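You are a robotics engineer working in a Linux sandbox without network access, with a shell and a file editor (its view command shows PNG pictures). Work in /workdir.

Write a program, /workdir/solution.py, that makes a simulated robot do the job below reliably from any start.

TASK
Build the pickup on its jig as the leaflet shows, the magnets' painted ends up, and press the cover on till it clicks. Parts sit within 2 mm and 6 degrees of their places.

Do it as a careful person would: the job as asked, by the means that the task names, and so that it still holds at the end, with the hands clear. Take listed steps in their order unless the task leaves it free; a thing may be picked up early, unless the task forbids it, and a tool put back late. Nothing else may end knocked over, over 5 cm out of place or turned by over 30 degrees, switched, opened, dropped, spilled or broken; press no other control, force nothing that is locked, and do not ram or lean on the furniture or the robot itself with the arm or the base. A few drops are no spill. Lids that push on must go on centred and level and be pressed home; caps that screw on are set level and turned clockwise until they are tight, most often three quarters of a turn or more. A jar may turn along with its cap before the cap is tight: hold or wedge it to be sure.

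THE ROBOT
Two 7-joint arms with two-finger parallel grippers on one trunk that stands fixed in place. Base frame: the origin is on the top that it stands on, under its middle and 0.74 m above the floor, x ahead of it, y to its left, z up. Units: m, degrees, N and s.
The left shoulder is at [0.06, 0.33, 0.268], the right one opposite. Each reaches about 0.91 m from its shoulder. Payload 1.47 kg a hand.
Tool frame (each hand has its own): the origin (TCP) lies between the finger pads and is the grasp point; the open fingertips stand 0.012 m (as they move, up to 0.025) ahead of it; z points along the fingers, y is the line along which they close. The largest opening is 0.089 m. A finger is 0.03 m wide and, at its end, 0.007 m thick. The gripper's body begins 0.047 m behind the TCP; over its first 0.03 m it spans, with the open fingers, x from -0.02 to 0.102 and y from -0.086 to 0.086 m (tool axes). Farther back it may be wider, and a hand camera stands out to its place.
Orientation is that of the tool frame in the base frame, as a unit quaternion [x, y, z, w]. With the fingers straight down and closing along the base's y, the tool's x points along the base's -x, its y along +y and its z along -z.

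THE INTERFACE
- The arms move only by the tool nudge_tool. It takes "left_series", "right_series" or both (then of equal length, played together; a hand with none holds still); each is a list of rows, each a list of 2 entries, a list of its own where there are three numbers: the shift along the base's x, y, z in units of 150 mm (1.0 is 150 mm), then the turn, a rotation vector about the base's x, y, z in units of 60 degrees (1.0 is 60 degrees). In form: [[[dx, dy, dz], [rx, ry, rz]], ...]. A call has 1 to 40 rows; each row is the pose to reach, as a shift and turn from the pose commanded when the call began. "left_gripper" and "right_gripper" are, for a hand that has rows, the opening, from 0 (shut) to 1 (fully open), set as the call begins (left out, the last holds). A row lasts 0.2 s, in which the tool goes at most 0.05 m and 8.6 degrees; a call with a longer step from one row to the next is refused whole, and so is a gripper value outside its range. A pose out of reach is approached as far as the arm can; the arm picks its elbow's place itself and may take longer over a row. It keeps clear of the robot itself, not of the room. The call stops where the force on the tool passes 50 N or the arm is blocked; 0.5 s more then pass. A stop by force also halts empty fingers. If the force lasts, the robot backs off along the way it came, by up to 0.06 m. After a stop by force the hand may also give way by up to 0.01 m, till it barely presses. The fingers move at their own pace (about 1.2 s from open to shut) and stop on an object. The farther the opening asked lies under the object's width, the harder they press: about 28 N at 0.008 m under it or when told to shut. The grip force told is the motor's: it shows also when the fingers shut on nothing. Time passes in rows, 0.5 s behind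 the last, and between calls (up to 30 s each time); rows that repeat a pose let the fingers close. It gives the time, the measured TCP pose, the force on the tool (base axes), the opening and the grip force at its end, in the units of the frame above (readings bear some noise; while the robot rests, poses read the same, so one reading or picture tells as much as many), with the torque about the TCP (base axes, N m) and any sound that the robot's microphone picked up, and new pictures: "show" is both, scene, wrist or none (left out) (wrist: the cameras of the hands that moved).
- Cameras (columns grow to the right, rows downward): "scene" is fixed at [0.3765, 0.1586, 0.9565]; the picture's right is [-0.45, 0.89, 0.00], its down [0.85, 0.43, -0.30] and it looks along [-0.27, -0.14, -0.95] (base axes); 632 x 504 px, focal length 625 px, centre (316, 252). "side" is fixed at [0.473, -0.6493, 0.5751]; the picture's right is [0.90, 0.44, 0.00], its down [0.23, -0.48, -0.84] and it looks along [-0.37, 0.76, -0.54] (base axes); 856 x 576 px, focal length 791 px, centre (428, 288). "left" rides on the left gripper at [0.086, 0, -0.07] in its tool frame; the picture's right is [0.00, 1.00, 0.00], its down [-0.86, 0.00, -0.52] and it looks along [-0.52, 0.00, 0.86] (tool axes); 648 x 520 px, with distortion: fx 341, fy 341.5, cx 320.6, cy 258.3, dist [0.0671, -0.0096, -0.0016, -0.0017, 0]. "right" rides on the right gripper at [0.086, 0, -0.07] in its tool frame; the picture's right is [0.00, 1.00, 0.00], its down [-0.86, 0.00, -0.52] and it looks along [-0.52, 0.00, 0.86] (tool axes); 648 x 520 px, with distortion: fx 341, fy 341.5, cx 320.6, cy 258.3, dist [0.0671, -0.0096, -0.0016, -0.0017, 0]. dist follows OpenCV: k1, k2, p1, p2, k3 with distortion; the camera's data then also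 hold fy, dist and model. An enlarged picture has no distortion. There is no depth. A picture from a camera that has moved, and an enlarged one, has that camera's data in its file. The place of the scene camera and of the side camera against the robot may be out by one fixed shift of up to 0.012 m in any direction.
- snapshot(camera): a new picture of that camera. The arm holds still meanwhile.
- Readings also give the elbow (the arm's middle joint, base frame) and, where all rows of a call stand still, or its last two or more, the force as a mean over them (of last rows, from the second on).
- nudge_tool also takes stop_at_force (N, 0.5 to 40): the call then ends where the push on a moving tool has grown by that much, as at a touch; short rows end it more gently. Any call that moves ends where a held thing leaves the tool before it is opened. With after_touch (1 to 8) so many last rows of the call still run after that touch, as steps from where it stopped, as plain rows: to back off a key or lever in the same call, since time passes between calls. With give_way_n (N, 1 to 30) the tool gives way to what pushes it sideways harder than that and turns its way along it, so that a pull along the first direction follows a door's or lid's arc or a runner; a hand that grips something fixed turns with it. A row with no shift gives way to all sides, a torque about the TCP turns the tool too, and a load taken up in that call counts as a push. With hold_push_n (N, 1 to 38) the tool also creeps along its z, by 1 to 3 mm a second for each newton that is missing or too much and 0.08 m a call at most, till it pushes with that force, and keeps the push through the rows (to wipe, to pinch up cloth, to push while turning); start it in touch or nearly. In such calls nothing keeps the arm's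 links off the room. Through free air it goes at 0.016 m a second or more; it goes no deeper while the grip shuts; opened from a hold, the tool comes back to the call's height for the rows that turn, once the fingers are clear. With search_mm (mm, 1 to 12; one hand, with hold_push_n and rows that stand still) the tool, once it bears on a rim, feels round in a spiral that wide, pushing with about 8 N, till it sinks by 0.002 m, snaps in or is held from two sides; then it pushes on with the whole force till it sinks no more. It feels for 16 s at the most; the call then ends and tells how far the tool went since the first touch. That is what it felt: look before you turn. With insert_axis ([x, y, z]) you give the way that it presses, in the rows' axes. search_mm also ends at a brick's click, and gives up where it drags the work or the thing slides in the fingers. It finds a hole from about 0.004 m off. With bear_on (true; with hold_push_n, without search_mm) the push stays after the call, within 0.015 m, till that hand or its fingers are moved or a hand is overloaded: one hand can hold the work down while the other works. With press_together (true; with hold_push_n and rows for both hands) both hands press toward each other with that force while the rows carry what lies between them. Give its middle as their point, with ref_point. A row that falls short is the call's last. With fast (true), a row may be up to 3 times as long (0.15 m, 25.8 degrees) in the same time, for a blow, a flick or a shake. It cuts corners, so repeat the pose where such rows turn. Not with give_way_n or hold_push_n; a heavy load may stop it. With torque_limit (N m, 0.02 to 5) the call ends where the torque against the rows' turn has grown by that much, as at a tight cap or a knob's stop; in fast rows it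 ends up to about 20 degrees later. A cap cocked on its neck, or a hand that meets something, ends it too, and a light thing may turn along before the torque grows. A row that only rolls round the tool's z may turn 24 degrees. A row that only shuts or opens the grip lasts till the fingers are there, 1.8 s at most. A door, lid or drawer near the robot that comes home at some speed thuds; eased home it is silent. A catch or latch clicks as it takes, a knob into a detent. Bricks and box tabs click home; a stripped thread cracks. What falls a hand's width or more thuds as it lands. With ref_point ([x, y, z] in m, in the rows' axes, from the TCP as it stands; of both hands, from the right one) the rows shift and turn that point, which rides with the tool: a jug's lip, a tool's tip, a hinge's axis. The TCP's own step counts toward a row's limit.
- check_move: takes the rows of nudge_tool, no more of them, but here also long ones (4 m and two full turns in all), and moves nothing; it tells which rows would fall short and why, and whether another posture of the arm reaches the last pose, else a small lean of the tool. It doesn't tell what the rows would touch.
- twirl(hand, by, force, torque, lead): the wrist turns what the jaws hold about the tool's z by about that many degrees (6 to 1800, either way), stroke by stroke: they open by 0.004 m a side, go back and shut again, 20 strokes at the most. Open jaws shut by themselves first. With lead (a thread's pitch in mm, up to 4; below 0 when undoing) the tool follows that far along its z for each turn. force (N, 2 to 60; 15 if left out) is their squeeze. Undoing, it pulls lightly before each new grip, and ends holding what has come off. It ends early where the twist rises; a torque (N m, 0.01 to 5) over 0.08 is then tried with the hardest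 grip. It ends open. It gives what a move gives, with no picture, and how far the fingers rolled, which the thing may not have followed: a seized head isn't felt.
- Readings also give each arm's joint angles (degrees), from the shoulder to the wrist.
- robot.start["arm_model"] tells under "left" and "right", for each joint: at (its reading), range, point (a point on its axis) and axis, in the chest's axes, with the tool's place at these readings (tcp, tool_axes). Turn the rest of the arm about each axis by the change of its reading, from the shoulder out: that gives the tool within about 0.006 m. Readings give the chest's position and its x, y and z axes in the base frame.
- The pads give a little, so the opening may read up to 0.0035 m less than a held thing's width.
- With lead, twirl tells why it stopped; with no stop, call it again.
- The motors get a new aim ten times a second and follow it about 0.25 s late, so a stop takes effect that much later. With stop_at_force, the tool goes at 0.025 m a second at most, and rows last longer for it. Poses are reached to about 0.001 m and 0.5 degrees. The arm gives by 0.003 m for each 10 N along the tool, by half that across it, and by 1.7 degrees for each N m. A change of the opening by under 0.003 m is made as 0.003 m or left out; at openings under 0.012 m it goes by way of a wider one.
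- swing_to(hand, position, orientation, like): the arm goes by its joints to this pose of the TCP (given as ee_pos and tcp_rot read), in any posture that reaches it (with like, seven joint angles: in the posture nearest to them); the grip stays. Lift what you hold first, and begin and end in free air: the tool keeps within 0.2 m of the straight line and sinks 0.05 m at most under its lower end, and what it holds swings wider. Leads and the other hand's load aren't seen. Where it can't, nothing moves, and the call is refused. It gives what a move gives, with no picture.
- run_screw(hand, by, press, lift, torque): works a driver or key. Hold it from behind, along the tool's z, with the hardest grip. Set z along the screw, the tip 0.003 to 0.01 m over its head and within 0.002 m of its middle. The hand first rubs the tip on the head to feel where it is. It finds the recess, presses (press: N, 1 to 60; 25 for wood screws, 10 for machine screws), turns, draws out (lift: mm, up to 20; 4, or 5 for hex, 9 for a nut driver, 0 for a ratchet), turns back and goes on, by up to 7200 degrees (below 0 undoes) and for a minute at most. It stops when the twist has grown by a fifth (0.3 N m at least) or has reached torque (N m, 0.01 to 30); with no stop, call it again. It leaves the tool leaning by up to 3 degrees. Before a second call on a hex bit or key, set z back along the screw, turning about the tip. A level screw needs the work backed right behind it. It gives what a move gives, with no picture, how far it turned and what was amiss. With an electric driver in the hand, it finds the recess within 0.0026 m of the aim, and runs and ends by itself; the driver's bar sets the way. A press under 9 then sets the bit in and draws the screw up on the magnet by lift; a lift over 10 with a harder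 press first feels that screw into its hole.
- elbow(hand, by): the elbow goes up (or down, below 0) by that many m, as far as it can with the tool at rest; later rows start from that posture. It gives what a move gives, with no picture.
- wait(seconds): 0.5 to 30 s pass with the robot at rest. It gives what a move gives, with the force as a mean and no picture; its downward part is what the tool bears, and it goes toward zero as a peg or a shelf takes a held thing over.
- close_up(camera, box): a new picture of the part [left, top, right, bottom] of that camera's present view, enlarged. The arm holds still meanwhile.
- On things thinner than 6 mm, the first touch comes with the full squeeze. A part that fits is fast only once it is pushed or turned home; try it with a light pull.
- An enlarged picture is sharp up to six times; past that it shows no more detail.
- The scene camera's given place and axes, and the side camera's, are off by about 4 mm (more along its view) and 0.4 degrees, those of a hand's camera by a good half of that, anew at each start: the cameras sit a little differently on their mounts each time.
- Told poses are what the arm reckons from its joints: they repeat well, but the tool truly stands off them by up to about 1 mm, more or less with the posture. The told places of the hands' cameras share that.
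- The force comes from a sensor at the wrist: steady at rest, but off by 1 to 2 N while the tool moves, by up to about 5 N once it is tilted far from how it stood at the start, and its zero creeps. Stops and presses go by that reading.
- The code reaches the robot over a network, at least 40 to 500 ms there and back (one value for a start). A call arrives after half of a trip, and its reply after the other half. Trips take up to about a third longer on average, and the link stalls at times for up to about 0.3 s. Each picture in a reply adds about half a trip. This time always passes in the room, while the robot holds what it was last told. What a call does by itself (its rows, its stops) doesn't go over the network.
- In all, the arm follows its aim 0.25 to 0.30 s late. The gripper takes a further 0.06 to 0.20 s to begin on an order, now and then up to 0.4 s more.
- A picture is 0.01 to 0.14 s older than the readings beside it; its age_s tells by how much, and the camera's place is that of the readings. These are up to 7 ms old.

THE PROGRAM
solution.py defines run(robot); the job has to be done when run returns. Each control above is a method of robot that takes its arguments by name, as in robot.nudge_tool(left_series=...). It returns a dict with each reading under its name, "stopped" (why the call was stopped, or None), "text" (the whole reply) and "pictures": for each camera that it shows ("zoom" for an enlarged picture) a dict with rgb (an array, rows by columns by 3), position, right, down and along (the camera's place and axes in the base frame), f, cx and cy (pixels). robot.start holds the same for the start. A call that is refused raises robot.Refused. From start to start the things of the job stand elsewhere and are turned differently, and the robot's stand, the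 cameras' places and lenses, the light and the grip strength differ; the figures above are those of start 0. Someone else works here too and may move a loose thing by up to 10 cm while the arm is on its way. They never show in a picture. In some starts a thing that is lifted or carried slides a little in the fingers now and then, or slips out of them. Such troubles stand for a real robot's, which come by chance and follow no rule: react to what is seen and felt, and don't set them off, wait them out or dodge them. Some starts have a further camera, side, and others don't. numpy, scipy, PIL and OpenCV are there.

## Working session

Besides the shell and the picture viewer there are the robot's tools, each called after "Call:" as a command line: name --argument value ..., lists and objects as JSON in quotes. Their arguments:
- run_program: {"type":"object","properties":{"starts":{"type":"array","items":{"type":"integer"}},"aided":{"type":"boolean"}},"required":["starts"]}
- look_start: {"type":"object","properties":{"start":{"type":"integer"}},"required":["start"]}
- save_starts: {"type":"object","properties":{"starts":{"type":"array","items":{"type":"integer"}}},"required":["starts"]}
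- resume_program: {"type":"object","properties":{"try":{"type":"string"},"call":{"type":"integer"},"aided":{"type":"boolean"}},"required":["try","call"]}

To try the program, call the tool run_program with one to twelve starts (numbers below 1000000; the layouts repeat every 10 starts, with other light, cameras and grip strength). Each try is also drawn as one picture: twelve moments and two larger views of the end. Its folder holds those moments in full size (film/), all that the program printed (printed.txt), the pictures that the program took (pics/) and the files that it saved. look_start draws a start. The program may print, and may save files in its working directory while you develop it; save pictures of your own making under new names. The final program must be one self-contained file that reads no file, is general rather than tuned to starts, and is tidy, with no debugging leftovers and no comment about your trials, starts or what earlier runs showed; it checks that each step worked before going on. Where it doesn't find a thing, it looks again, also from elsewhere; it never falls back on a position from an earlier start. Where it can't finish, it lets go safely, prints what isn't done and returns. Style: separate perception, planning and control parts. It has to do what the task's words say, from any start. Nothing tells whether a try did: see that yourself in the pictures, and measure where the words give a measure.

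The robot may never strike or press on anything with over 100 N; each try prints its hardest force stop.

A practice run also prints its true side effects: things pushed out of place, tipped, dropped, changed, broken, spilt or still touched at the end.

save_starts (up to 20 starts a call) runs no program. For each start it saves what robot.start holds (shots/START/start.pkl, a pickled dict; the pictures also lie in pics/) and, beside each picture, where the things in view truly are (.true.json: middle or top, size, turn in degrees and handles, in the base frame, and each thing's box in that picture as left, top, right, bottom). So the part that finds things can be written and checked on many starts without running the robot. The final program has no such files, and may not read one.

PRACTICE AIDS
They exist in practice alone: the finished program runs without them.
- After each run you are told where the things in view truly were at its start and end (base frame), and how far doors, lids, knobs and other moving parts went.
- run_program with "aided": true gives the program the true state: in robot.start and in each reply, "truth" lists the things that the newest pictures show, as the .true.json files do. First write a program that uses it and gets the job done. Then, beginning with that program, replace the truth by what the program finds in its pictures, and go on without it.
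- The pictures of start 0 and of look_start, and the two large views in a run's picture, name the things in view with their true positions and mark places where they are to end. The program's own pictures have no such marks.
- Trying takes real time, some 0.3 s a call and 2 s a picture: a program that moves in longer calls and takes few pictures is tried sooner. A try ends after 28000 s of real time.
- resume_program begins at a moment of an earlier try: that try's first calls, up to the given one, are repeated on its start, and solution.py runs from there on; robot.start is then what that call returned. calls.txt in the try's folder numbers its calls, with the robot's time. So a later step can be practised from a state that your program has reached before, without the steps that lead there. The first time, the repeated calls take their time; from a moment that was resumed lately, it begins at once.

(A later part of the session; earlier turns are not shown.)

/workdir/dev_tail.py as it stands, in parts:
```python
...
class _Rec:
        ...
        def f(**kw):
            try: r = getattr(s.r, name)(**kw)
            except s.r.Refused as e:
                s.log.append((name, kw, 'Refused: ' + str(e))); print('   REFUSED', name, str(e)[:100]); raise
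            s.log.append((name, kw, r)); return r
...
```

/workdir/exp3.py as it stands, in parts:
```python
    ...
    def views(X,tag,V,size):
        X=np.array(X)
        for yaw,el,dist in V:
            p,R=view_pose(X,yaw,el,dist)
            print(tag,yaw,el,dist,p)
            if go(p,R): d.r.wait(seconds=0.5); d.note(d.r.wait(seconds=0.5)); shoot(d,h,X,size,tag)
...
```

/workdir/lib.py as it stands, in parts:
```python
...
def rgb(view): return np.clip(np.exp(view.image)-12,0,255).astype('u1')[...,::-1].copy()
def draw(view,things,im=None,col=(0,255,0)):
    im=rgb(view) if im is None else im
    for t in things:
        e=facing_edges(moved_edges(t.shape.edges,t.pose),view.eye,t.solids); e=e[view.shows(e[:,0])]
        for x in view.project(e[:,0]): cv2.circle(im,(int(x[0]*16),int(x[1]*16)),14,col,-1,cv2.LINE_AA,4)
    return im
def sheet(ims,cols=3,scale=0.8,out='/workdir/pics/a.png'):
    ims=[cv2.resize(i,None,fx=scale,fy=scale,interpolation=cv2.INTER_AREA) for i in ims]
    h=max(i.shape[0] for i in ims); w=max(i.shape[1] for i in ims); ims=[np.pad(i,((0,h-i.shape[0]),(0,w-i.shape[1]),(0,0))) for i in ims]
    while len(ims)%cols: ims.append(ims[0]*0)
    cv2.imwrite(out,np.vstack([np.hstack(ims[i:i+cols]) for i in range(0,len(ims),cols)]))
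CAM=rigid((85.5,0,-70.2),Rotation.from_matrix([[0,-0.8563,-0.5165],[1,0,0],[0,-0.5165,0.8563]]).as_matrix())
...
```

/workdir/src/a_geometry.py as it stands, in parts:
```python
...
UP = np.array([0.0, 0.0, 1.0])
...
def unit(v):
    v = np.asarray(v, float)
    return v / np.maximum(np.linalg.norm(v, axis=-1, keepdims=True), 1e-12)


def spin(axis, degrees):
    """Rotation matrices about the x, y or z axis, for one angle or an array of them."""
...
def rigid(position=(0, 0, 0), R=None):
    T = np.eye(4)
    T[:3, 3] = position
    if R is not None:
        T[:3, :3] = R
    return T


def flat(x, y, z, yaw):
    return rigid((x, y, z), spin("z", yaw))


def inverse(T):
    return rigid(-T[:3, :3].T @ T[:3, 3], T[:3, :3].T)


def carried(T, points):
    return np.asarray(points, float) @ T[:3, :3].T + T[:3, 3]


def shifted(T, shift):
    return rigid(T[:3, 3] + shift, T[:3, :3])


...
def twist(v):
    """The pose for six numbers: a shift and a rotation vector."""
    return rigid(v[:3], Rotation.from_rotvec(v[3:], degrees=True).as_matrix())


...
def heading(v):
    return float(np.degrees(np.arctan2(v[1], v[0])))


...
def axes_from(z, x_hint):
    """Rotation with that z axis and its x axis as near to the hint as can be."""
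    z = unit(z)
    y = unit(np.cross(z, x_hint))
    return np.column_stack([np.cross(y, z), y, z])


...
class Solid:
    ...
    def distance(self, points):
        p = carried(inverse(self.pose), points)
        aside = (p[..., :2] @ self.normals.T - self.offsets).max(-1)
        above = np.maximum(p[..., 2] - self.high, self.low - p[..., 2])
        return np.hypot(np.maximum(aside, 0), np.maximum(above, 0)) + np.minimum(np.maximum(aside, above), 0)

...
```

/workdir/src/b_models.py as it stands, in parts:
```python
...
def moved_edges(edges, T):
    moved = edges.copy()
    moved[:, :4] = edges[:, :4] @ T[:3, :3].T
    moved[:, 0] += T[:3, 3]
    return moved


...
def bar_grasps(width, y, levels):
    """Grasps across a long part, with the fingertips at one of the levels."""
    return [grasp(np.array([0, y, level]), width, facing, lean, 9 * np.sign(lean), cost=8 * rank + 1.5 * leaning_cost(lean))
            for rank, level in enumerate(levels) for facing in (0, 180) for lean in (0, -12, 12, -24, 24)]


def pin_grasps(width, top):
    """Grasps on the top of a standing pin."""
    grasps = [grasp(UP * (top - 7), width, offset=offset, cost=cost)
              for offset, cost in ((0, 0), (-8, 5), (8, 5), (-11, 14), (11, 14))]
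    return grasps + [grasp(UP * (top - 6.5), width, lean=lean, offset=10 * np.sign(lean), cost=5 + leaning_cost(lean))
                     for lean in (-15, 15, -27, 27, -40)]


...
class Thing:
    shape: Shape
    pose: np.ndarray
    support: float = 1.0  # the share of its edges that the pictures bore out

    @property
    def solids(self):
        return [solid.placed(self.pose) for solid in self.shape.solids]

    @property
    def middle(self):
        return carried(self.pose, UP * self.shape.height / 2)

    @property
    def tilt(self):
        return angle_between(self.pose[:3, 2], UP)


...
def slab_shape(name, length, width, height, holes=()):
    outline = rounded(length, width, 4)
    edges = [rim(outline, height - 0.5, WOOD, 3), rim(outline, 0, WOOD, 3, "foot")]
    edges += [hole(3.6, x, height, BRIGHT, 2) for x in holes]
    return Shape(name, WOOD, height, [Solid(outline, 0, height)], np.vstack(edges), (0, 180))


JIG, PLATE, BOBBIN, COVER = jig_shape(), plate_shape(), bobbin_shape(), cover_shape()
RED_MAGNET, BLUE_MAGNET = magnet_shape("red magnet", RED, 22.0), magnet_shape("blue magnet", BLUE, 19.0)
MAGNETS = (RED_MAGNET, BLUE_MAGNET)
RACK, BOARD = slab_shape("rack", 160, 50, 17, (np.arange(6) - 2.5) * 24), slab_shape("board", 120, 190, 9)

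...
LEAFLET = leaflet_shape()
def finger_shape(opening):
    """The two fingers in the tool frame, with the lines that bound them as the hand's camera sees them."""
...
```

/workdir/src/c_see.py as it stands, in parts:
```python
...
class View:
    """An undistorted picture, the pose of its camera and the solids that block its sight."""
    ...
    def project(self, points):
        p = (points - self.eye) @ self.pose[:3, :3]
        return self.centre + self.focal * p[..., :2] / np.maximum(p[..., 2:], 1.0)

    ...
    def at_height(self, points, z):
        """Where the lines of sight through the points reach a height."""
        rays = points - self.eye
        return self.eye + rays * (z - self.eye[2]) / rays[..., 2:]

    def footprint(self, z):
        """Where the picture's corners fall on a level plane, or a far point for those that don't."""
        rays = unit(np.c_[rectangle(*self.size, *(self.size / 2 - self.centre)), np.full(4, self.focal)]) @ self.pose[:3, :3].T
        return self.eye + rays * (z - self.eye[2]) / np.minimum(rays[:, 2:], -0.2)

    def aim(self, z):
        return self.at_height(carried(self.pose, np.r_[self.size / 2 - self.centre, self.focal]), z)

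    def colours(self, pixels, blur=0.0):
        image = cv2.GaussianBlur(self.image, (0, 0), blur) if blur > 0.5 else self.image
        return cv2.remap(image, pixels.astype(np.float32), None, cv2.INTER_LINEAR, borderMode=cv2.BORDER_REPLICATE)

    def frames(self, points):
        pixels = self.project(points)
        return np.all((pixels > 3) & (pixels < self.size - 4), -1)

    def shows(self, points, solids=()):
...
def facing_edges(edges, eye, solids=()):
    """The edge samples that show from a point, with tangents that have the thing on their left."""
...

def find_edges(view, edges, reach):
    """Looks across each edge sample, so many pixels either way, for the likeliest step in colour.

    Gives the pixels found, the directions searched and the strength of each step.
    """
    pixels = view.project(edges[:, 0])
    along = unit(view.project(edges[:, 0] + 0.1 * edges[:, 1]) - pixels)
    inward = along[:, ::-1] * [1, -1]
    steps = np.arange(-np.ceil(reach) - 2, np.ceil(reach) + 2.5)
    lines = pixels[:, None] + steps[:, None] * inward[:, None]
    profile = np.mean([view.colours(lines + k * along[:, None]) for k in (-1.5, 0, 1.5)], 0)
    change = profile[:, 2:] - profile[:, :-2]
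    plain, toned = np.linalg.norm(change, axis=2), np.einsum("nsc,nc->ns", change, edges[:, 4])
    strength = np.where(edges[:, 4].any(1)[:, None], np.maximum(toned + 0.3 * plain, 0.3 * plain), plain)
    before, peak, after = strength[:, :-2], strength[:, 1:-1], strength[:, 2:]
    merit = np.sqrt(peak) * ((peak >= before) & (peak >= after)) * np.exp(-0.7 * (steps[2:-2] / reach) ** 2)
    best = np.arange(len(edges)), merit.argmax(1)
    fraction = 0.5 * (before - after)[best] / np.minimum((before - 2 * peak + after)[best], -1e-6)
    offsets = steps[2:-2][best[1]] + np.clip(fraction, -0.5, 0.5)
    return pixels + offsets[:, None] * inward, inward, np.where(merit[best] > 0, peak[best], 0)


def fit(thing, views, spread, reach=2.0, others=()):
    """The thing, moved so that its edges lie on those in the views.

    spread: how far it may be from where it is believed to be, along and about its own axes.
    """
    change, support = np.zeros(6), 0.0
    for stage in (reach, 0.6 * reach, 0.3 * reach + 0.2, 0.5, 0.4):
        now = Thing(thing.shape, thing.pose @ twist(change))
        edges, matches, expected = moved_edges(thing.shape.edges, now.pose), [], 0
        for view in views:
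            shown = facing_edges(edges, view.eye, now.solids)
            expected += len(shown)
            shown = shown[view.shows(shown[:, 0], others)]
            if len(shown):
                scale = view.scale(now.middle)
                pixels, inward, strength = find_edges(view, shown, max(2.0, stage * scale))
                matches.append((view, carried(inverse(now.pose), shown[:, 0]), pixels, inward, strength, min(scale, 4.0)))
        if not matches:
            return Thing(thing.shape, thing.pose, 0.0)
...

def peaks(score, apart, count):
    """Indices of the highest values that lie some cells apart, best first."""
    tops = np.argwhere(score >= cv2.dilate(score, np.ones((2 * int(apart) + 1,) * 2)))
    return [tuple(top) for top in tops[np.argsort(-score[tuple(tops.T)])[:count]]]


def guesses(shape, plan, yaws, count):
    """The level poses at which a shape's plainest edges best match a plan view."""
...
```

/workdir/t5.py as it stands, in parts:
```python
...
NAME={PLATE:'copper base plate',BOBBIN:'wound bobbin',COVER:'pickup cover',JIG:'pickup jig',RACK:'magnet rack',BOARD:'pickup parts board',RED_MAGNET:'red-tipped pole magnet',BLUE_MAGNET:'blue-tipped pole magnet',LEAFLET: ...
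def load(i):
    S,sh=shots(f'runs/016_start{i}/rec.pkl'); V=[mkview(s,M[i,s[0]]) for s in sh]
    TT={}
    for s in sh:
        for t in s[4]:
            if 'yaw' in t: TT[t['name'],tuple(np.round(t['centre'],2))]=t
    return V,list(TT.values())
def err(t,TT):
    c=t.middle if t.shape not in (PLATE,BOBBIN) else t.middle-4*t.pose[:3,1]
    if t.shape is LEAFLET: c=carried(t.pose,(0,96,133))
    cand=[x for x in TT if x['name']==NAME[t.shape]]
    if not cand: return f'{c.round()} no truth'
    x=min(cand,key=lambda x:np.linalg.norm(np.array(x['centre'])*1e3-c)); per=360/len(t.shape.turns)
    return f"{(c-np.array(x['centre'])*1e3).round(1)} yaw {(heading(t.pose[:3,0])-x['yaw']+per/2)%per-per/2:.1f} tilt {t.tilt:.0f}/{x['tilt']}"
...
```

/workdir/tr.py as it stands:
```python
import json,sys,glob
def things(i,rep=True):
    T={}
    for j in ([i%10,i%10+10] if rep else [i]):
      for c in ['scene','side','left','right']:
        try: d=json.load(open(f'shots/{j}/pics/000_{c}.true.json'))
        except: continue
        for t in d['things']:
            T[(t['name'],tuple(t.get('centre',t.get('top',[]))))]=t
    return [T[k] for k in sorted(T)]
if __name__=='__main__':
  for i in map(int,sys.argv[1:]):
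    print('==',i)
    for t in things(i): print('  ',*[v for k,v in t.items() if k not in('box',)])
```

```bash
cd /workdir && python3 - <<'E'
s=open('src/c_see.py').read()
a=s.index('def find_edges'); 
s=s[:a]+'''def find_edges(view, edges, reach):
    """Looks across each edge sample, so many pixels either way, for the likeliest step in colour.

    Gives the pixels found, the directions searched, how far each step can be trusted, and whether its tone is right.
    """
    pixels = view.project(edges[:, 0])
    along = unit(view.project(edges[:, 0] + 0.1 * edges[:, 1]) - pixels)
    inward = along[:, ::-1] * [1, -1]
    steps = np.arange(-np.ceil(reach) - 2, np.ceil(reach) + 2.5)
    lines = pixels[:, None] + steps[:, None] * inward[:, None]
    profile = np.mean([view.colours(lines + k * along[:, None]) for k in (-1.5, 0, 1.5)], 0)
    change = profile[:, 2:] - profile[:, :-2]
    plain, toned = np.linalg.norm(change, axis=2), np.einsum("nsc,nc->ns", change, edges[:, 4])
    toned = np.where(edges[:, 4].any(1)[:, None], toned, 0.7 * plain)
    strength = np.maximum(toned, 0) + 0.3 * plain
    before, peak, after = strength[:, :-2], strength[:, 1:-1], strength[:, 2:]
    merit = np.sqrt(peak) * ((peak >= before) & (peak >= after)) * np.exp(-0.7 * (steps[2:-2] / reach) ** 2)
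    best = np.arange(len(edges)), merit.argmax(1)
    fraction = 0.5 * (before - after)[best] / np.minimum((before - 2 * peak + after)[best], -1e-6)
    offsets = steps[2:-2][best[1]] + np.clip(fraction, -0.5, 0.5)
    trust = np.clip(peak[best] / 0.04 - 0.5, 0, 1) * (merit[best] > 0)
    return pixels + offsets[:, None] * inward, inward, trust, toned[:, 1:-1][best] > 0


class Match:
    """A thing's edges paired with the steps in colour that the views show within some millimetres of them."""

    def __init__(self, thing, views, reach, others=()):
        edges, self.pairs, trust, in_tone, facing = moved_edges(thing.shape.edges, thing.pose), [], [[]], [[]], 0
        for view in views:
            shown = facing_edges(edges, view.eye, thing.solids)
            facing += len(shown)
            shown = shown[view.shows(shown[:, 0], others)]
            if len(shown):
                scale = view.scale(thing.middle)
                pixels, inward, trusted, toned = find_edges(view, shown, max(2.0, reach * scale))
                self.pairs.append((view, carried(inverse(thing.pose), shown[:, 0]), pixels, inward / (1 + scale / 4)))
                trust.append(trusted)
                in_tone.append(toned)
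        self.trust, self.in_tone = np.concatenate(trust), np.concatenate(in_tone)
        self.sight = len(self.trust) / max(facing, 1)

    def misses(self, pose):
        """How far each edge is off at a pose, in units of a pixel and a quarter of a millimetre."""
        return np.concatenate([[]] + [((view.project(carried(pose, points)) - pixels) * inward).sum(1)
                                      for view, points, pixels, inward in self.pairs])

    def support(self, pose, tolerance=0.6):
        borne_out = self.trust * (0.4 + 0.6 * self.in_tone) * (np.abs(self.misses(pose)) < tolerance)
        return float(borne_out.sum() / max(len(borne_out), 1) * min(self.sight / 0.25, 1))


def fit(thing, views, spread, reach=2.0, others=()):
    """The thing, moved so that its edges lie on those in the views.

    spread: how far it may be from where it is believed to be, along and about its own axes.
    """
    change, prior = np.zeros(6), np.diag(np.asarray(spread, float) ** -2.0)
    for stage in (reach, 0.6 * reach, 0.3 * reach + 0.2, 0.5, 0.4):
        match = Match(Thing(thing.shape, thing.pose @ twist(change)), views, stage, others)
        for _ in range(3):
            miss = match.misses(thing.pose @ twist(change))
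            slopes = np.column_stack([match.misses(thing.pose @ twist(change + 0.01 * e)) - miss for e in np.eye(6)]) / 0.01
            weights = match.trust / (1 + (miss / (0.8 * stage)) ** 2) * 80 / max(len(miss), 80) / 0.3 ** 2
            change -= np.linalg.solve(slopes.T * weights @ slopes + prior, slopes.T * weights @ miss + prior @ change)
    pose = thing.pose @ twist(change)
    return Thing(thing.shape, pose, match.support(pose), match.sight)


class Plan:
    """What a view shows of a level plane, as a picture in the base frame's x and y."""

    def __init__(self, view, z, cell, around=None, radius=400.0):
        around, corners = view.aim(z) if around is None else around, view.footprint(z)[:, :2]
        low = np.maximum(corners.min(0), around[:2] - radius)
        high = np.maximum(np.minimum(corners.max(0), around[:2] + radius), low + 8 * cell)
        x, y = np.meshgrid(*[np.arange(a, b, cell) for a, b in zip(low, high)])
        self.cell, self.points = cell, np.dstack([x, y, np.full(x.shape, float(z))])
        self.image = view.colours(view.project(self.points), 0.35 * cell * view.scale(view.aim(z)))
        self.seen = view.frames(self.points).astype(np.uint8)

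    def slopes(self, tone):
        """The directions in which a tone rises, each as long as the rise is plain, up to one."""
        level = self.image @ tone.astype(np.float32)
        rise = np.dstack([cv2.Sobel(level, -1, 1, 0), cv2.Sobel(level, -1, 0, 1)]) / 4
        rise *= cv2.erode(self.seen, np.ones((3, 3)))[..., None]
        return rise / np.sqrt((rise ** 2).sum(2, keepdims=True) + 0.08 ** 2)


'''+s[s.index('def peaks'):]
open('src/c_see.py','w').write(s)
s=open('src/b_models.py').read()
s=s.replace("""    support: float = 1.0  # the share of its edges that the pictures bore out
""","""    support: float = 1.0  # the share of its edges in sight that the pictures bore out
    sight: float = 1.0  # the share of its edges that were in sight

    @property
    def merit(self):
        return self.support * np.sqrt(self.sight)
""")
open('src/b_models.py','w').write(s)
E
cat > src/c_see2.py <<'E'


# ======================================================================================
# Perception: finding the things of the job
# ======================================================================================

FIXTURES, PARTS = (JIG, RACK, BOARD), (PLATE, BOBBIN, COVER)
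LEVEL, LOOSE = (5, 5, 2, 0.3, 0.3, 3), (4, 4, 5, 10, 5, 4)
CAP_TONES = {RED_MAGNET: np.array([1, -1.5, 0.5]), BLUE_MAGNET: np.array([-1, 0, 1])}


def best_of(things):
    return max(things, key=lambda thing: thing.merit, default=None)


def solids_of(things):
    return [solid for thing in things for solid in thing.solids]


def true_mount(view, tool, opening):
    """The camera's pose on its hand, from how it sees the fingers; None if they are not plain to see."""
    shape = finger_shape(opening)
    fingers = best_of(fit(Thing(shape, tool @ rigid(shift)), [view], (3, 3, 4, 0.25, 0.25, 0.25), 2.5)
                      for shift in itertools.product((0, -3.5, 3.5), repeat=3))
    return inverse(fingers.pose) @ view.pose if fingers.support > 0.8 else None


def find_fixture(shape, view, yaws=None):
    """A large thing that stands level on the table."""
    yaws = np.arange(0, 180, 3.0) if yaws is None else yaws
    poses = guesses(shape, Plan(view, shape.level, 2.5), yaws, 3)
    poses += [pose @ flat(0, 0, 0, 180) for pose in poses if shape is JIG]
    return best_of(fit(Thing(shape, pose), [view], LEVEL, 4.0) for pose in poses)


def find_part(shape, view, floor=10.0):
    """The plate, the bobbin or the cover, lying level or propped on an edge."""
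    poses = guesses(shape, Plan(view, floor + shape.level, 1.6), np.arange(0, 360 / len(shape.turns), 5.0), 3)
    poses += [pose @ rigid((0, -8, 0), spin("z", 180)) for pose in poses if len(shape.turns) == 1]
    best = best_of(fit(Thing(shape, pose), [view], LOOSE, 3.0) for pose in poses)
    if 0.3 < best.support < 0.85:
        top = rigid(UP * shape.height)
        level = flat(*carried(best.pose, top[:3, 3]), heading(best.pose[:3, 0]))
        tilts = [rigid(R=spin("x", roll) @ spin("y", pitch)) for roll in (-26, 0, 26) for pitch in (-9, 0, 9)]
        best = best_of([best] + [fit(Thing(shape, level @ tilt @ inverse(top)), [view], LOOSE, 3.0) for tilt in tilts])
    return best


def refit(thing, view, others=()):
    """A thing that is known to within a few millimetres, as a new view shows it."""
    spread = LOOSE if thing.shape in PARTS else LEVEL
    return best_of(fit(Thing(thing.shape, shifted(thing.pose, shift)), [view], spread, 3.0, others)
                   for shift in ((0, 0, 0), (4, 4, 0), (4, -4, 0), (-4, 4, 0), (-4, -4, 0)))


def cap_spots(shape, view):
    """Points on the lines of sight along which a dot of a magnet's paint stands out from all round it."""
    plan = Plan(view, shape.level, 0.8)
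    paint = cv2.GaussianBlur(plan.image @ CAP_TONES[shape].astype(np.float32), (0, 0), 1.0 / plan.cell)
    span = np.arange(-10, 11) * plan.cell
    ring = np.abs(np.hypot(span[:, None], span) - 6.3) < 0.6 * plan.cell
    contrast = (paint - cv2.dilate(paint, ring.astype(np.uint8))) * cv2.erode(plan.seen, np.ones((11, 11)))
    return [plan.points[top] for top in peaks(contrast, 6 / plan.cell, 12) if contrast[top] > 0.15]


def floor_under(point, fixtures):
    """The height at which a magnet would rest there, and whether that is in a hole of the rack."""
    for fixture in fixtures:
        x, y, _ = carried(inverse(fixture.pose), point)
        if fixture.shape is RACK and np.hypot(RACK_HOLES - x, y).min() < 5:
            return RACK_FLOOR, True
        base = fixture.shape.solids[0]
        if base.distance((x, y, 1)) < 0:
            return base.high, False
    return 0.0, False


def magnet_guesses(shape, view, spot, fixtures):
    """Yields (pose, spread) for the ways a magnet could stand, lean or lie with its cap on a line of sight."""
    nearest = min(fixtures, key=lambda fixture: fixture.solids[0].distance(spot), default=None)
    along = (1, 0, 0) if nearest is None else nearest.pose[:3, 0]
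    ways = [(0, 0)] + [(14, yaw) for yaw in range(0, 360, 45)] + [(90, yaw) for yaw in range(0, 360, 10)]
    for floor, (tilt, yaw) in itertools.product({0.0, RACK_FLOOR} | {f.shape.solids[0].high for f in fixtures}, ways):
        axis = spin("z", yaw) @ spin("y", tilt) @ UP
        foot = view.at_height(spot, floor + 3.1 * np.sin(np.radians(tilt)) + shape.level * axis[2]) - shape.level * axis
        height, in_hole = floor_under(foot + axis * (shape.height / 2 if tilt == 90 else 0), fixtures)
        if height != floor:
            continue
        if tilt == 90 and not in_hole:
            yield rigid(foot, axes_from(axis, -UP)), (1, 3, 3, 8, 0.5, 0.01)
        elif tilt < 90 and in_hole:
            yield rigid(foot, axes_from(axis, along)), (2, 2, 1, 5, 5, 0.01)
        elif tilt == 0:
            yield rigid(foot, axes_from(axis, along)), (2, 2, 1, 0.3, 0.3, 0.01)


def find_magnet(shape, spot, views, fixtures):
    """The magnet whose cap the first view shows at a spot."""
    others = [solid for solid in solids_of(fixtures) if solid.distance(spot) < 40]

    def promise(guess):
        return Match(Thing(shape, guess[0]), views, 0.8, others).support(guess[0], 1.3)

    standing, lying = [], []
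    for guess in magnet_guesses(shape, views[0], spot, fixtures):
        (standing if guess[0][2, 2] > 0.5 else lying).append(guess)
    chosen = sorted(standing, key=promise)[-3:] + sorted(lying, key=promise)[-2:]
    found = [fit(Thing(shape, pose), views, spread, 1.0, others) for pose, spread in chosen]
    return max(found, key=lambda magnet: magnet.support - 0.001 * magnet.tilt, default=None)
E
python3 - <<'E'
s=open('/workdir/src/b_models.py').read()
s=s.replace('''RACK, BOARD = slab_shape("rack", 160, 50, 17, (np.arange(6) - 2.5) * 24)''','''RACK_HOLES, RACK_FLOOR = (np.arange(6) - 2.5) * 24, 10.0
RACK, BOARD = slab_shape("rack", 160, 50, 17, RACK_HOLES)''')
s=s.replace('''((0, 0), (-8, 5), (8, 5), (-11, 14), (11, 14))''','''((0, 0), (-8, 5), (8, 5), (-12, 14), (12, 14))''')
s=s.replace('''for lean in (0, -12, 12, -24, 24)]''','''for lean in (0, -12, 12, -24, 24, -36)]''')
open('/workdir/src/b_models.py','w').write(s)
E
cat > t6.py <<'E'
exec(open('t5.py').read().split("if __name__")[0])
for i in map(int,sys.argv[1:]):
    V,TT=load(i); print('==',i); F={}
    for shape in (JIG,RACK,BOARD,PLATE,BOBBIN,COVER):
        t0=time.time(); f=find_fixture if shape in (JIG,RACK,BOARD) else find_part
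        ts=[f(shape,v) for v in V[1:5]]; b=best_of(ts); F[shape]=b
        print(f'{shape.name:10s}',' '.join(f'{t.merit:.2f}'+('*' if np.linalg.norm(t.middle-b.middle)<8 else ' ') for t in ts),err(b,TT),round(time.time()-t0,1))
    t0=time.time(); y=heading(F[JIG].pose[:3,0]); b=find_fixture(LEAFLET,V[6],y+np.arange(-30,31,1.5)); print('leaflet',round(b.support,2),round(b.sight,2),err(b,TT),round(time.time()-t0,1))
    for k,v in enumerate(V[1:5]):
      fx=[refit(F[s],v) if v.frames(F[s].middle) else F[s] for s in FIXTURES]
      for shape in MAGNETS:
        for spot in cap_spots(shape,v):
            t0=time.time(); m=find_magnet(shape,spot,[v],fx); print('  ',k,shape.name,spot.round(),m and f'{m.support:.2f} {m.sight:.2f} '+err(m,TT),round(time.time()-t0,1))
E
python3 t6.py 0 6 7
```

```text
== 0
jig        0.17  0.87* 0.96* 0.17  [ 1.6 -2.5 -1.3] yaw 0.1 tilt 0/0 1.4
rack       0.45  0.53* 0.69* 0.99* [ 1.  -2.3 -1.1] yaw 0.2 tilt 0/0 1.2
board      0.81* 0.70* 0.50  0.34  [ 1.3 -1.6 -3.5] yaw 0.4 tilt 0/0 1.4
base plate 0.73* 0.75* 0.46  0.47  [ 1.  -2.4  5.1] yaw 0.4 tilt 7/0 3.6
bobbin     0.83* 0.31  0.62* 0.34  [ 0.6 -1.7 -0.7] yaw 0.1 tilt 1/0 3.8
cover      0.85* 0.98* 0.98* 0.46  [ 0.4 -1.7 -0.1] yaw -0.0 tilt 25/25 1.4
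leaflet 0.7 0.74 [0.3 4.1 1.5] yaw 0.4 tilt 0/0 0.5
   1 red magnet [166. 169.  21.] 1.00 1.00 [ 0.8 -1.9 -0.5] yaw 1.2 tilt 0/0 0.1
   1 blue magnet [ 76. 134.  18.] 1.00 1.00 [ 0.8 -1.8 -0.9] yaw -2.8 tilt 0/0 0.1
   1 blue magnet [ 94. 195.  18.] 0.99 0.89 [ 1.2 -2.5 -0.2] yaw 5.2 tilt 0/0 0.1
   1 blue magnet [220. -38.  18.] 0.97 1.00 [ 1.  -1.3 -0.2] yaw -2.9 tilt 0/0 0.1
   2 red magnet [167. 169.  21.] 0.70 1.00 [ 1.5 -1.4 -0. ] yaw 1.2 tilt 0/0 0.1
   2 blue magnet [ 77. 134.  18.] 0.99 1.00 [ 1.3 -2.1 -0.2] yaw -2.8 tilt 0/0 0.1
   2 blue magnet [221. -38.  18.] 1.00 1.00 [ 1.9 -2.5 -0.6] yaw -2.9 tilt 0/0 0.1
   3 red magnet [166. 169.  21.] 0.81 1.00 [ 1.3 -1.7  0.1] yaw 1.1 tilt 0/0 0.1
   3 red magnet [167. 225.  21.] 0.88 1.00 [ 1.1 -2.2  0.2] yaw 4.1 tilt 0/0 0.1
   3 blue magnet [123. 216.  18.] 0.97 0.76 [ 1.5 -0.3  0.1] yaw 0.2 tilt 17/0 0.2
   3 blue magnet [ 77. 134.  18.] 0.99 1.00 [ 1.1 -2.3 -0.3] yaw -2.9 tilt 0/0 0.1
   3 blue magnet [ 94. 195.  18.] 0.80 0.94 [ 1.3 -2.3  0.1] yaw 5.1 tilt 0/0 0.2
== 6
jig        0.26  0.96* 0.94* 0.30  [ 2.9  0.3 -1.6] yaw 0.1 tilt 0/0 1.5
rack       0.92* 0.85* 0.69  0.45  [ 3.1 -0.2  0. ] yaw 0.0 tilt 0/0 1.2
board      0.39  0.76* 0.41  0.96* [ 1.3 -0.3 -4.6] yaw -0.1 tilt 0/0 1.3
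base plate 0.34  0.63* 0.45  1.00* [ 1.2 -0.2  0. ] yaw -0.2 tilt 1/0 3.2
bobbin     0.37  0.87* 0.41  0.92* [ 1.3 -0.3 -0.9] yaw -0.2 tilt 0/0 3.3
cover      0.29  0.98* 0.94* 0.94* [ 3.6  2.4 -3. ] yaw 0.3 tilt 8/9 1.3
leaflet 0.71 0.95 [-0.  -2.9 -1.9] yaw 0.5 tilt 0/0 0.5
   0 red magnet [ 230. -163.   21.] 0.87 1.00 [ 3.5 -0.3  0.7] yaw -7.0 tilt 0/0 0.1
   0 red magnet [ 137. -170.   21.] 0.73 0.88 [ 3.4 -2.3 -0. ] yaw 4.7 tilt 90/90 0.1
   0 blue magnet [ 180. -217.   18.] 0.88 0.72 [2.2 1.5 0.3] yaw -2.4 tilt 16/0 0.1
   0 blue magnet [ 239. -279.   18.] 0.98 1.00 [ 3.5 -0.5  0. ] yaw -5.0 tilt 0/0 0.1
   0 blue magnet [ 139. -215.   18.] 0.68 1.00 [ 3.  -0.5 -0.4] yaw -5.0 tilt 0/0 0.1
   0 blue magnet [ 222. -194.   18.] 0.55 1.00 [ 5.7 -7.7 -6.7] yaw -1.7 tilt 90/0 0.1
   1 red magnet [ 137. -170.   21.] 0.63 1.00 [-3.9 -0.7  7.9] yaw 0.0 tilt 0/90 0.1
   1 red magnet [ 230. -164.   21.] 0.87 1.00 [ 3.6 -0.2  0.5] yaw -7.0 tilt 0/0 0.1
   1 red magnet [179. 153.  21.] 0.52 1.00 [-47.9 309.9   9.3] yaw -2.1 tilt 0/0 0.1
   1 red magnet [184. 198.  21.] 0.54 1.00 [-40.7 355.8   1. ] yaw 1.5 tilt 90/0 0.1
   1 blue magnet [ 180. -218.   18.] 0.90 0.75 [3.2 1.6 0.3] yaw 0.0 tilt 16/0 0.1
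   1 blue magnet [ 139. -214.   18.] 0.72 1.00 [ 2.9 -0.7 -0.4] yaw -5.0 tilt 0/0 0.1
   1 blue magnet [ 222. -194.   18.] 0.51 1.00 [ 3.   5.2 -6.9] yaw 1.0 tilt 90/0 0.1
   1 blue magnet [169.  74.  18.] 0.78 0.24 [-45.8 258.1  11.5] yaw 3.6 tilt 90/0 0.1
   2 red magnet [ 230. -164.   21.] 1.00 1.00 [ 2.5 -1.3 -0.1] yaw -6.9 tilt 0/0 0.1
   2 red magnet [ 136. -160.   21.] 0.65 0.84 [ 2.5 -3.1 -0.1] yaw 6.1 tilt 90/90 0.1
   2 blue magnet [ 179. -225.   18.] 1.00 0.70 [ 2.4 -3.8 -0. ] yaw 0.1 tilt 16/0 0.1
   2 blue magnet [ 221. -195.   18.] 1.00 1.00 [ 2.6 -1.8 -0.6] yaw 4.1 tilt 0/0 0.1
   2 blue magnet [ 138. -215.   18.] 0.94 1.00 [ 2.3 -1.2 -0.1] yaw -4.9 tilt 0/0 0.1
   2 blue magnet [169. -13.  18.] 0.55 0.25 [-47.1 190.   11.6] yaw 0.4 tilt 90/0 0.1
== 7
jig        0.17  0.97* 0.93* 0.32  [ 3.3 -1.1 -0.9] yaw 0.0 tilt 0/0 1.5
rack       0.97* 0.38  0.50  0.43  [ 3.6 -1.1  0.6] yaw 0.0 tilt 0/0 1.2
board      0.35  0.91* 0.71* 0.92* [ 2.7 -1.5 -3.5] yaw 0.5 tilt 0/0 1.6
base plate 0.44  0.89* 0.84* 0.97* [ 2.9 -2.   1.6] yaw 0.5 tilt 1/0 3.3
bobbin     0.36  0.93* 0.23  0.90* [ 3.4 -2.5  0.1] yaw -0.1 tilt 1/0 3.5
cover      0.23  0.99* 0.72* 0.98* [ 3.8 -0.3 -1.3] yaw -0.1 tilt 11/10 1.7
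leaflet 0.71 0.97 [-1.2 -4.7 -1.6] yaw 0.2 tilt 0/0 0.7
   0 red magnet [ 209. -193.   21.] 0.90 0.72 [1.  1.6 0.4] yaw 1.9 tilt 7/17 0.2
   0 red magnet [ 202. -221.   21.] 0.65 0.72 [ 4.6 -0.4  0.4] yaw 2.1 tilt 12/0 0.2
   0 blue magnet [ 176. -290.   18.] 0.98 0.69 [ 5.  -3.3  0.1] yaw -0.9 tilt 16/0 0.2
   0 blue magnet [ 291. -132.   18.] 1.00 1.00 [ 4.2 -1.2 -0.6] yaw -4.0 tilt 0/0 0.1
   0 blue magnet [ 208. -288.   18.] 0.86 0.64 [ 2.2  0.7 -6.8] yaw -4.6 tilt 90/0 0.1
   0 blue magnet [ 221. -270.   18.] 0.68 0.84 [ 1.4 -2.3  0.1] yaw 0.4 tilt 90/90 0.1
   1 red magnet [ 210. -194.   21.] 0.92 0.73 [4.  2.1 0.6] yaw 4.7 tilt 17/17 0.2
   1 red magnet [ 203. -220.   21.] 0.76 0.73 [ 2.8 -3.9  0.6] yaw -1.3 tilt 16/0 0.2
   1 red magnet [123. 105.  21.] 0.42 1.00 [-94.8 302.3  -9.1] yaw -0.3 tilt 90/17 0.1
   1 red magnet [171. 201.  21.] 0.61 0.33 [-31.1 416.  -18. ] yaw -6.5 tilt 90/17 0.2
   1 blue magnet [ 292. -132.   18.] 1.00 1.00 [ 4.2 -1.2 -0.6] yaw -4.0 tilt 0/0 0.1
   1 blue magnet [170.  23.  18.] 0.43 0.67 [-115.7  146.4   18.1] yaw 2.0 tilt 0/0 0.1
   2 red magnet [ 202. -228.   21.] 1.00 0.71 [ 3.2 -4.7  0.5] yaw -0.9 tilt 12/0 0.1
   2 red magnet [ 209. -201.   21.] 0.92 0.72 [ 3.9 -0.2  0.9] yaw 3.1 tilt 15/17 0.2
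   2 blue magnet [ 292. -134.   18.] 1.00 1.00 [ 3.9 -2.9 -0.6] yaw -3.9 tilt 0/0 0.1
   2 blue magnet [ 221. -265.   18.] 0.69 1.00 [ 5.  -3.6  0.1] yaw -7.3 tilt 90/90 0.1
```

```bash
cd /workdir && cat > t7.py <<'E'
exec(open('t5.py').read().split("if __name__")[0])
def spots(shape,view):
    plan = Plan(view, shape.level, 0.8)
    paint = cv2.GaussianBlur(plan.image @ CAP_TONES[shape].astype(np.float32), (0, 0), 1.0 / plan.cell)
    span = np.arange(-10, 11) * plan.cell
    ring = np.abs(np.hypot(span[:, None], span) - 6.3) < 0.6 * plan.cell
    contrast = (paint - cv2.dilate(paint, ring.astype(np.uint8))) * cv2.erode(plan.seen, np.ones((11, 11)))
    med=np.median(paint)
    return [(plan.points[top],contrast[top],paint[top]-med) for top in peaks(contrast, 6 / plan.cell, 12) if contrast[top] > 0.1]
for shape in MAGNETS:
  T=[];F=[]
  for i in range(10):
    V,TT=load(i)
    for v in V[1:5]:
        for p,c,a in spots(shape,v):
            d=min([np.linalg.norm(v.at_height(p,x['foot_top_z'][1]*1e3-2)[:2]-np.array(x['centre'][:2])*1e3) for x in TT if x['name']==NAME[shape]]+[99])
            (T if d<14 else F).append((round(float(c),2),round(float(a),2),i,p[:2].round().tolist()))
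  print(shape.name,len(T),'true lowest',sorted(T)[:10],'median',np.median([t[0] for t in T])); print(len(F),'false highest',sorted(F)[::-1][:12])
E
python3 t7.py
cat > t8.py <<'E'
exec(open('/workdir/lib.py').read())
L=pickle.load(open('runs/010_start14/log.pkl','rb')); m=CAM@twist([0.74,-0.12,-3.72,0.12,-0.18,-0.03]); ims=[]
for p in L:
    if p['tag'] in('mpre','mheld','mover','mover2','mdown'):
        v=View(p,p['T']@m,Thing(finger_shape(p['w']),p['T']).solids); im=rgb(v)
        for s in MAGNETS:
            for sp in cap_spots(s,v):
                t=find_magnet(s,sp,[v],[]); print(p['tag'],s.name,sp,t.pose[:3,3],round(t.support,2),t.sight,t.tilt); draw(v,[t],im)
        ims.append(im)
sheet(ims,3,0.8)
E
python3 t8.py
```

```text
red magnet 41 true lowest [(0.5, 0.58, 2, [210.0, -210.0]), (0.54, 0.59, 6, [136.0, -160.0]), (0.54, 0.65, 1, [175.0, -347.0]), (0.56, 0.66, 5, [212.0, -309.0]), (0.57, 0.61, 2, [141.0, -122.0]), (0.57, 0.63, 0, [167.0, 225.0]), (0.58, 0.65, 2, [210.0, -209.0]), (0.59, 0.63, 0, [166.0, 169.0]), (0.59, 0.63, 0, [167.0, 169.0]), (0.59, 0.7, 7, [202.0, -221.0])] median 0.65
77 false highest [(0.3, 0.72, 6, [179.0, 153.0]), (0.3, 0.42, 5, [117.0, 12.0]), (0.28, 0.55, 5, [181.0, 14.0]), (0.28, 0.31, 1, [182.0, -6.0]), (0.26, 0.31, 8, [170.0, 3.0]), (0.24, 0.3, 8, [173.0, 24.0]), (0.24, 0.29, 5, [183.0, 78.0]), (0.23, 0.44, 7, [123.0, 105.0]), (0.23, 0.42, 8, [106.0, -14.0]), (0.23, 0.27, 8, [175.0, 51.0]), (0.21, 0.26, 6, [184.0, 198.0]), (0.21, 0.25, 1, [180.0, 52.0])]
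blue magnet 74 true lowest [(0.59, 0.61, 7, [221.0, -270.0]), (0.59, 0.61, 7, [221.0, -265.0]), (0.6, 0.69, 0, [220.0, -38.0]), (0.61, 0.66, 9, [143.0, -267.0]), (0.62, 0.66, 9, [139.0, -246.0]), (0.63, 0.65, 2, [145.0, -170.0]), (0.63, 0.67, 2, [114.0, -152.0]), (0.63, 0.68, 6, [222.0, -194.0]), (0.64, 0.65, 2, [145.0, -170.0]), (0.64, 0.67, 6, [222.0, -194.0])] median 0.745
35 false highest [(0.24, 0.76, 5, [163.0, -168.0]), (0.2, 0.72, 6, [169.0, 74.0]), (0.2, 0.71, 6, [169.0, -13.0]), (0.19, 0.68, 7, [170.0, 23.0]), (0.17, 0.71, 8, [165.0, -216.0]), (0.17, 0.67, 3, [165.0, -114.0]), (0.15, 0.65, 5, [165.0, -81.0]), (0.15, 0.63, 9, [164.0, -27.0]), (0.14, 0.64, 4, [168.0, 75.0]), (0.14, -0.04, 9, [287.0, 47.0]), (0.14, -0.38, 6, [180.0, -168.0]), (0.13, 0.61, 2, [172.0, 74.0])]
mpre red magnet [ 223.19 -129.72   20.6 ] [ 223.21 -129.35    0.82] 0.96 1.0 0.6320413473730807
mheld red magnet [ 224.42 -128.54   20.6 ] [ 203.56 -147.21    3.18] 0.52 0.5294117647058824 89.90493956564084
mover red magnet [164.79 -14.75  20.6 ] [164.07 -10.91   2.83] 0.54 0.7 89.98999803781962
mover2 red magnet [164.96 -14.24  20.6 ] [164.65  -9.91   1.72] 0.67 0.6376811594202898 90.55330795409954
mover2 blue magnet [166.06 -32.07  17.6 ] [165.5  -32.43  -0.36] 0.44 1.0 0.21136517455749498
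mdown red magnet [166.28  -6.66  20.6 ] [165.96  -2.96   0.96] 0.59 1.0 90.24043290964136
mdown blue magnet [167.07 -34.09  17.6 ] [166.53 -31.18   0.91] 0.38 1.0 0.30677319035593387
mdown blue magnet [165.47  -3.69  17.6 ] [168.28   0.49   2.86] 0.64 0.7910447761194029 90.12908988206574
```

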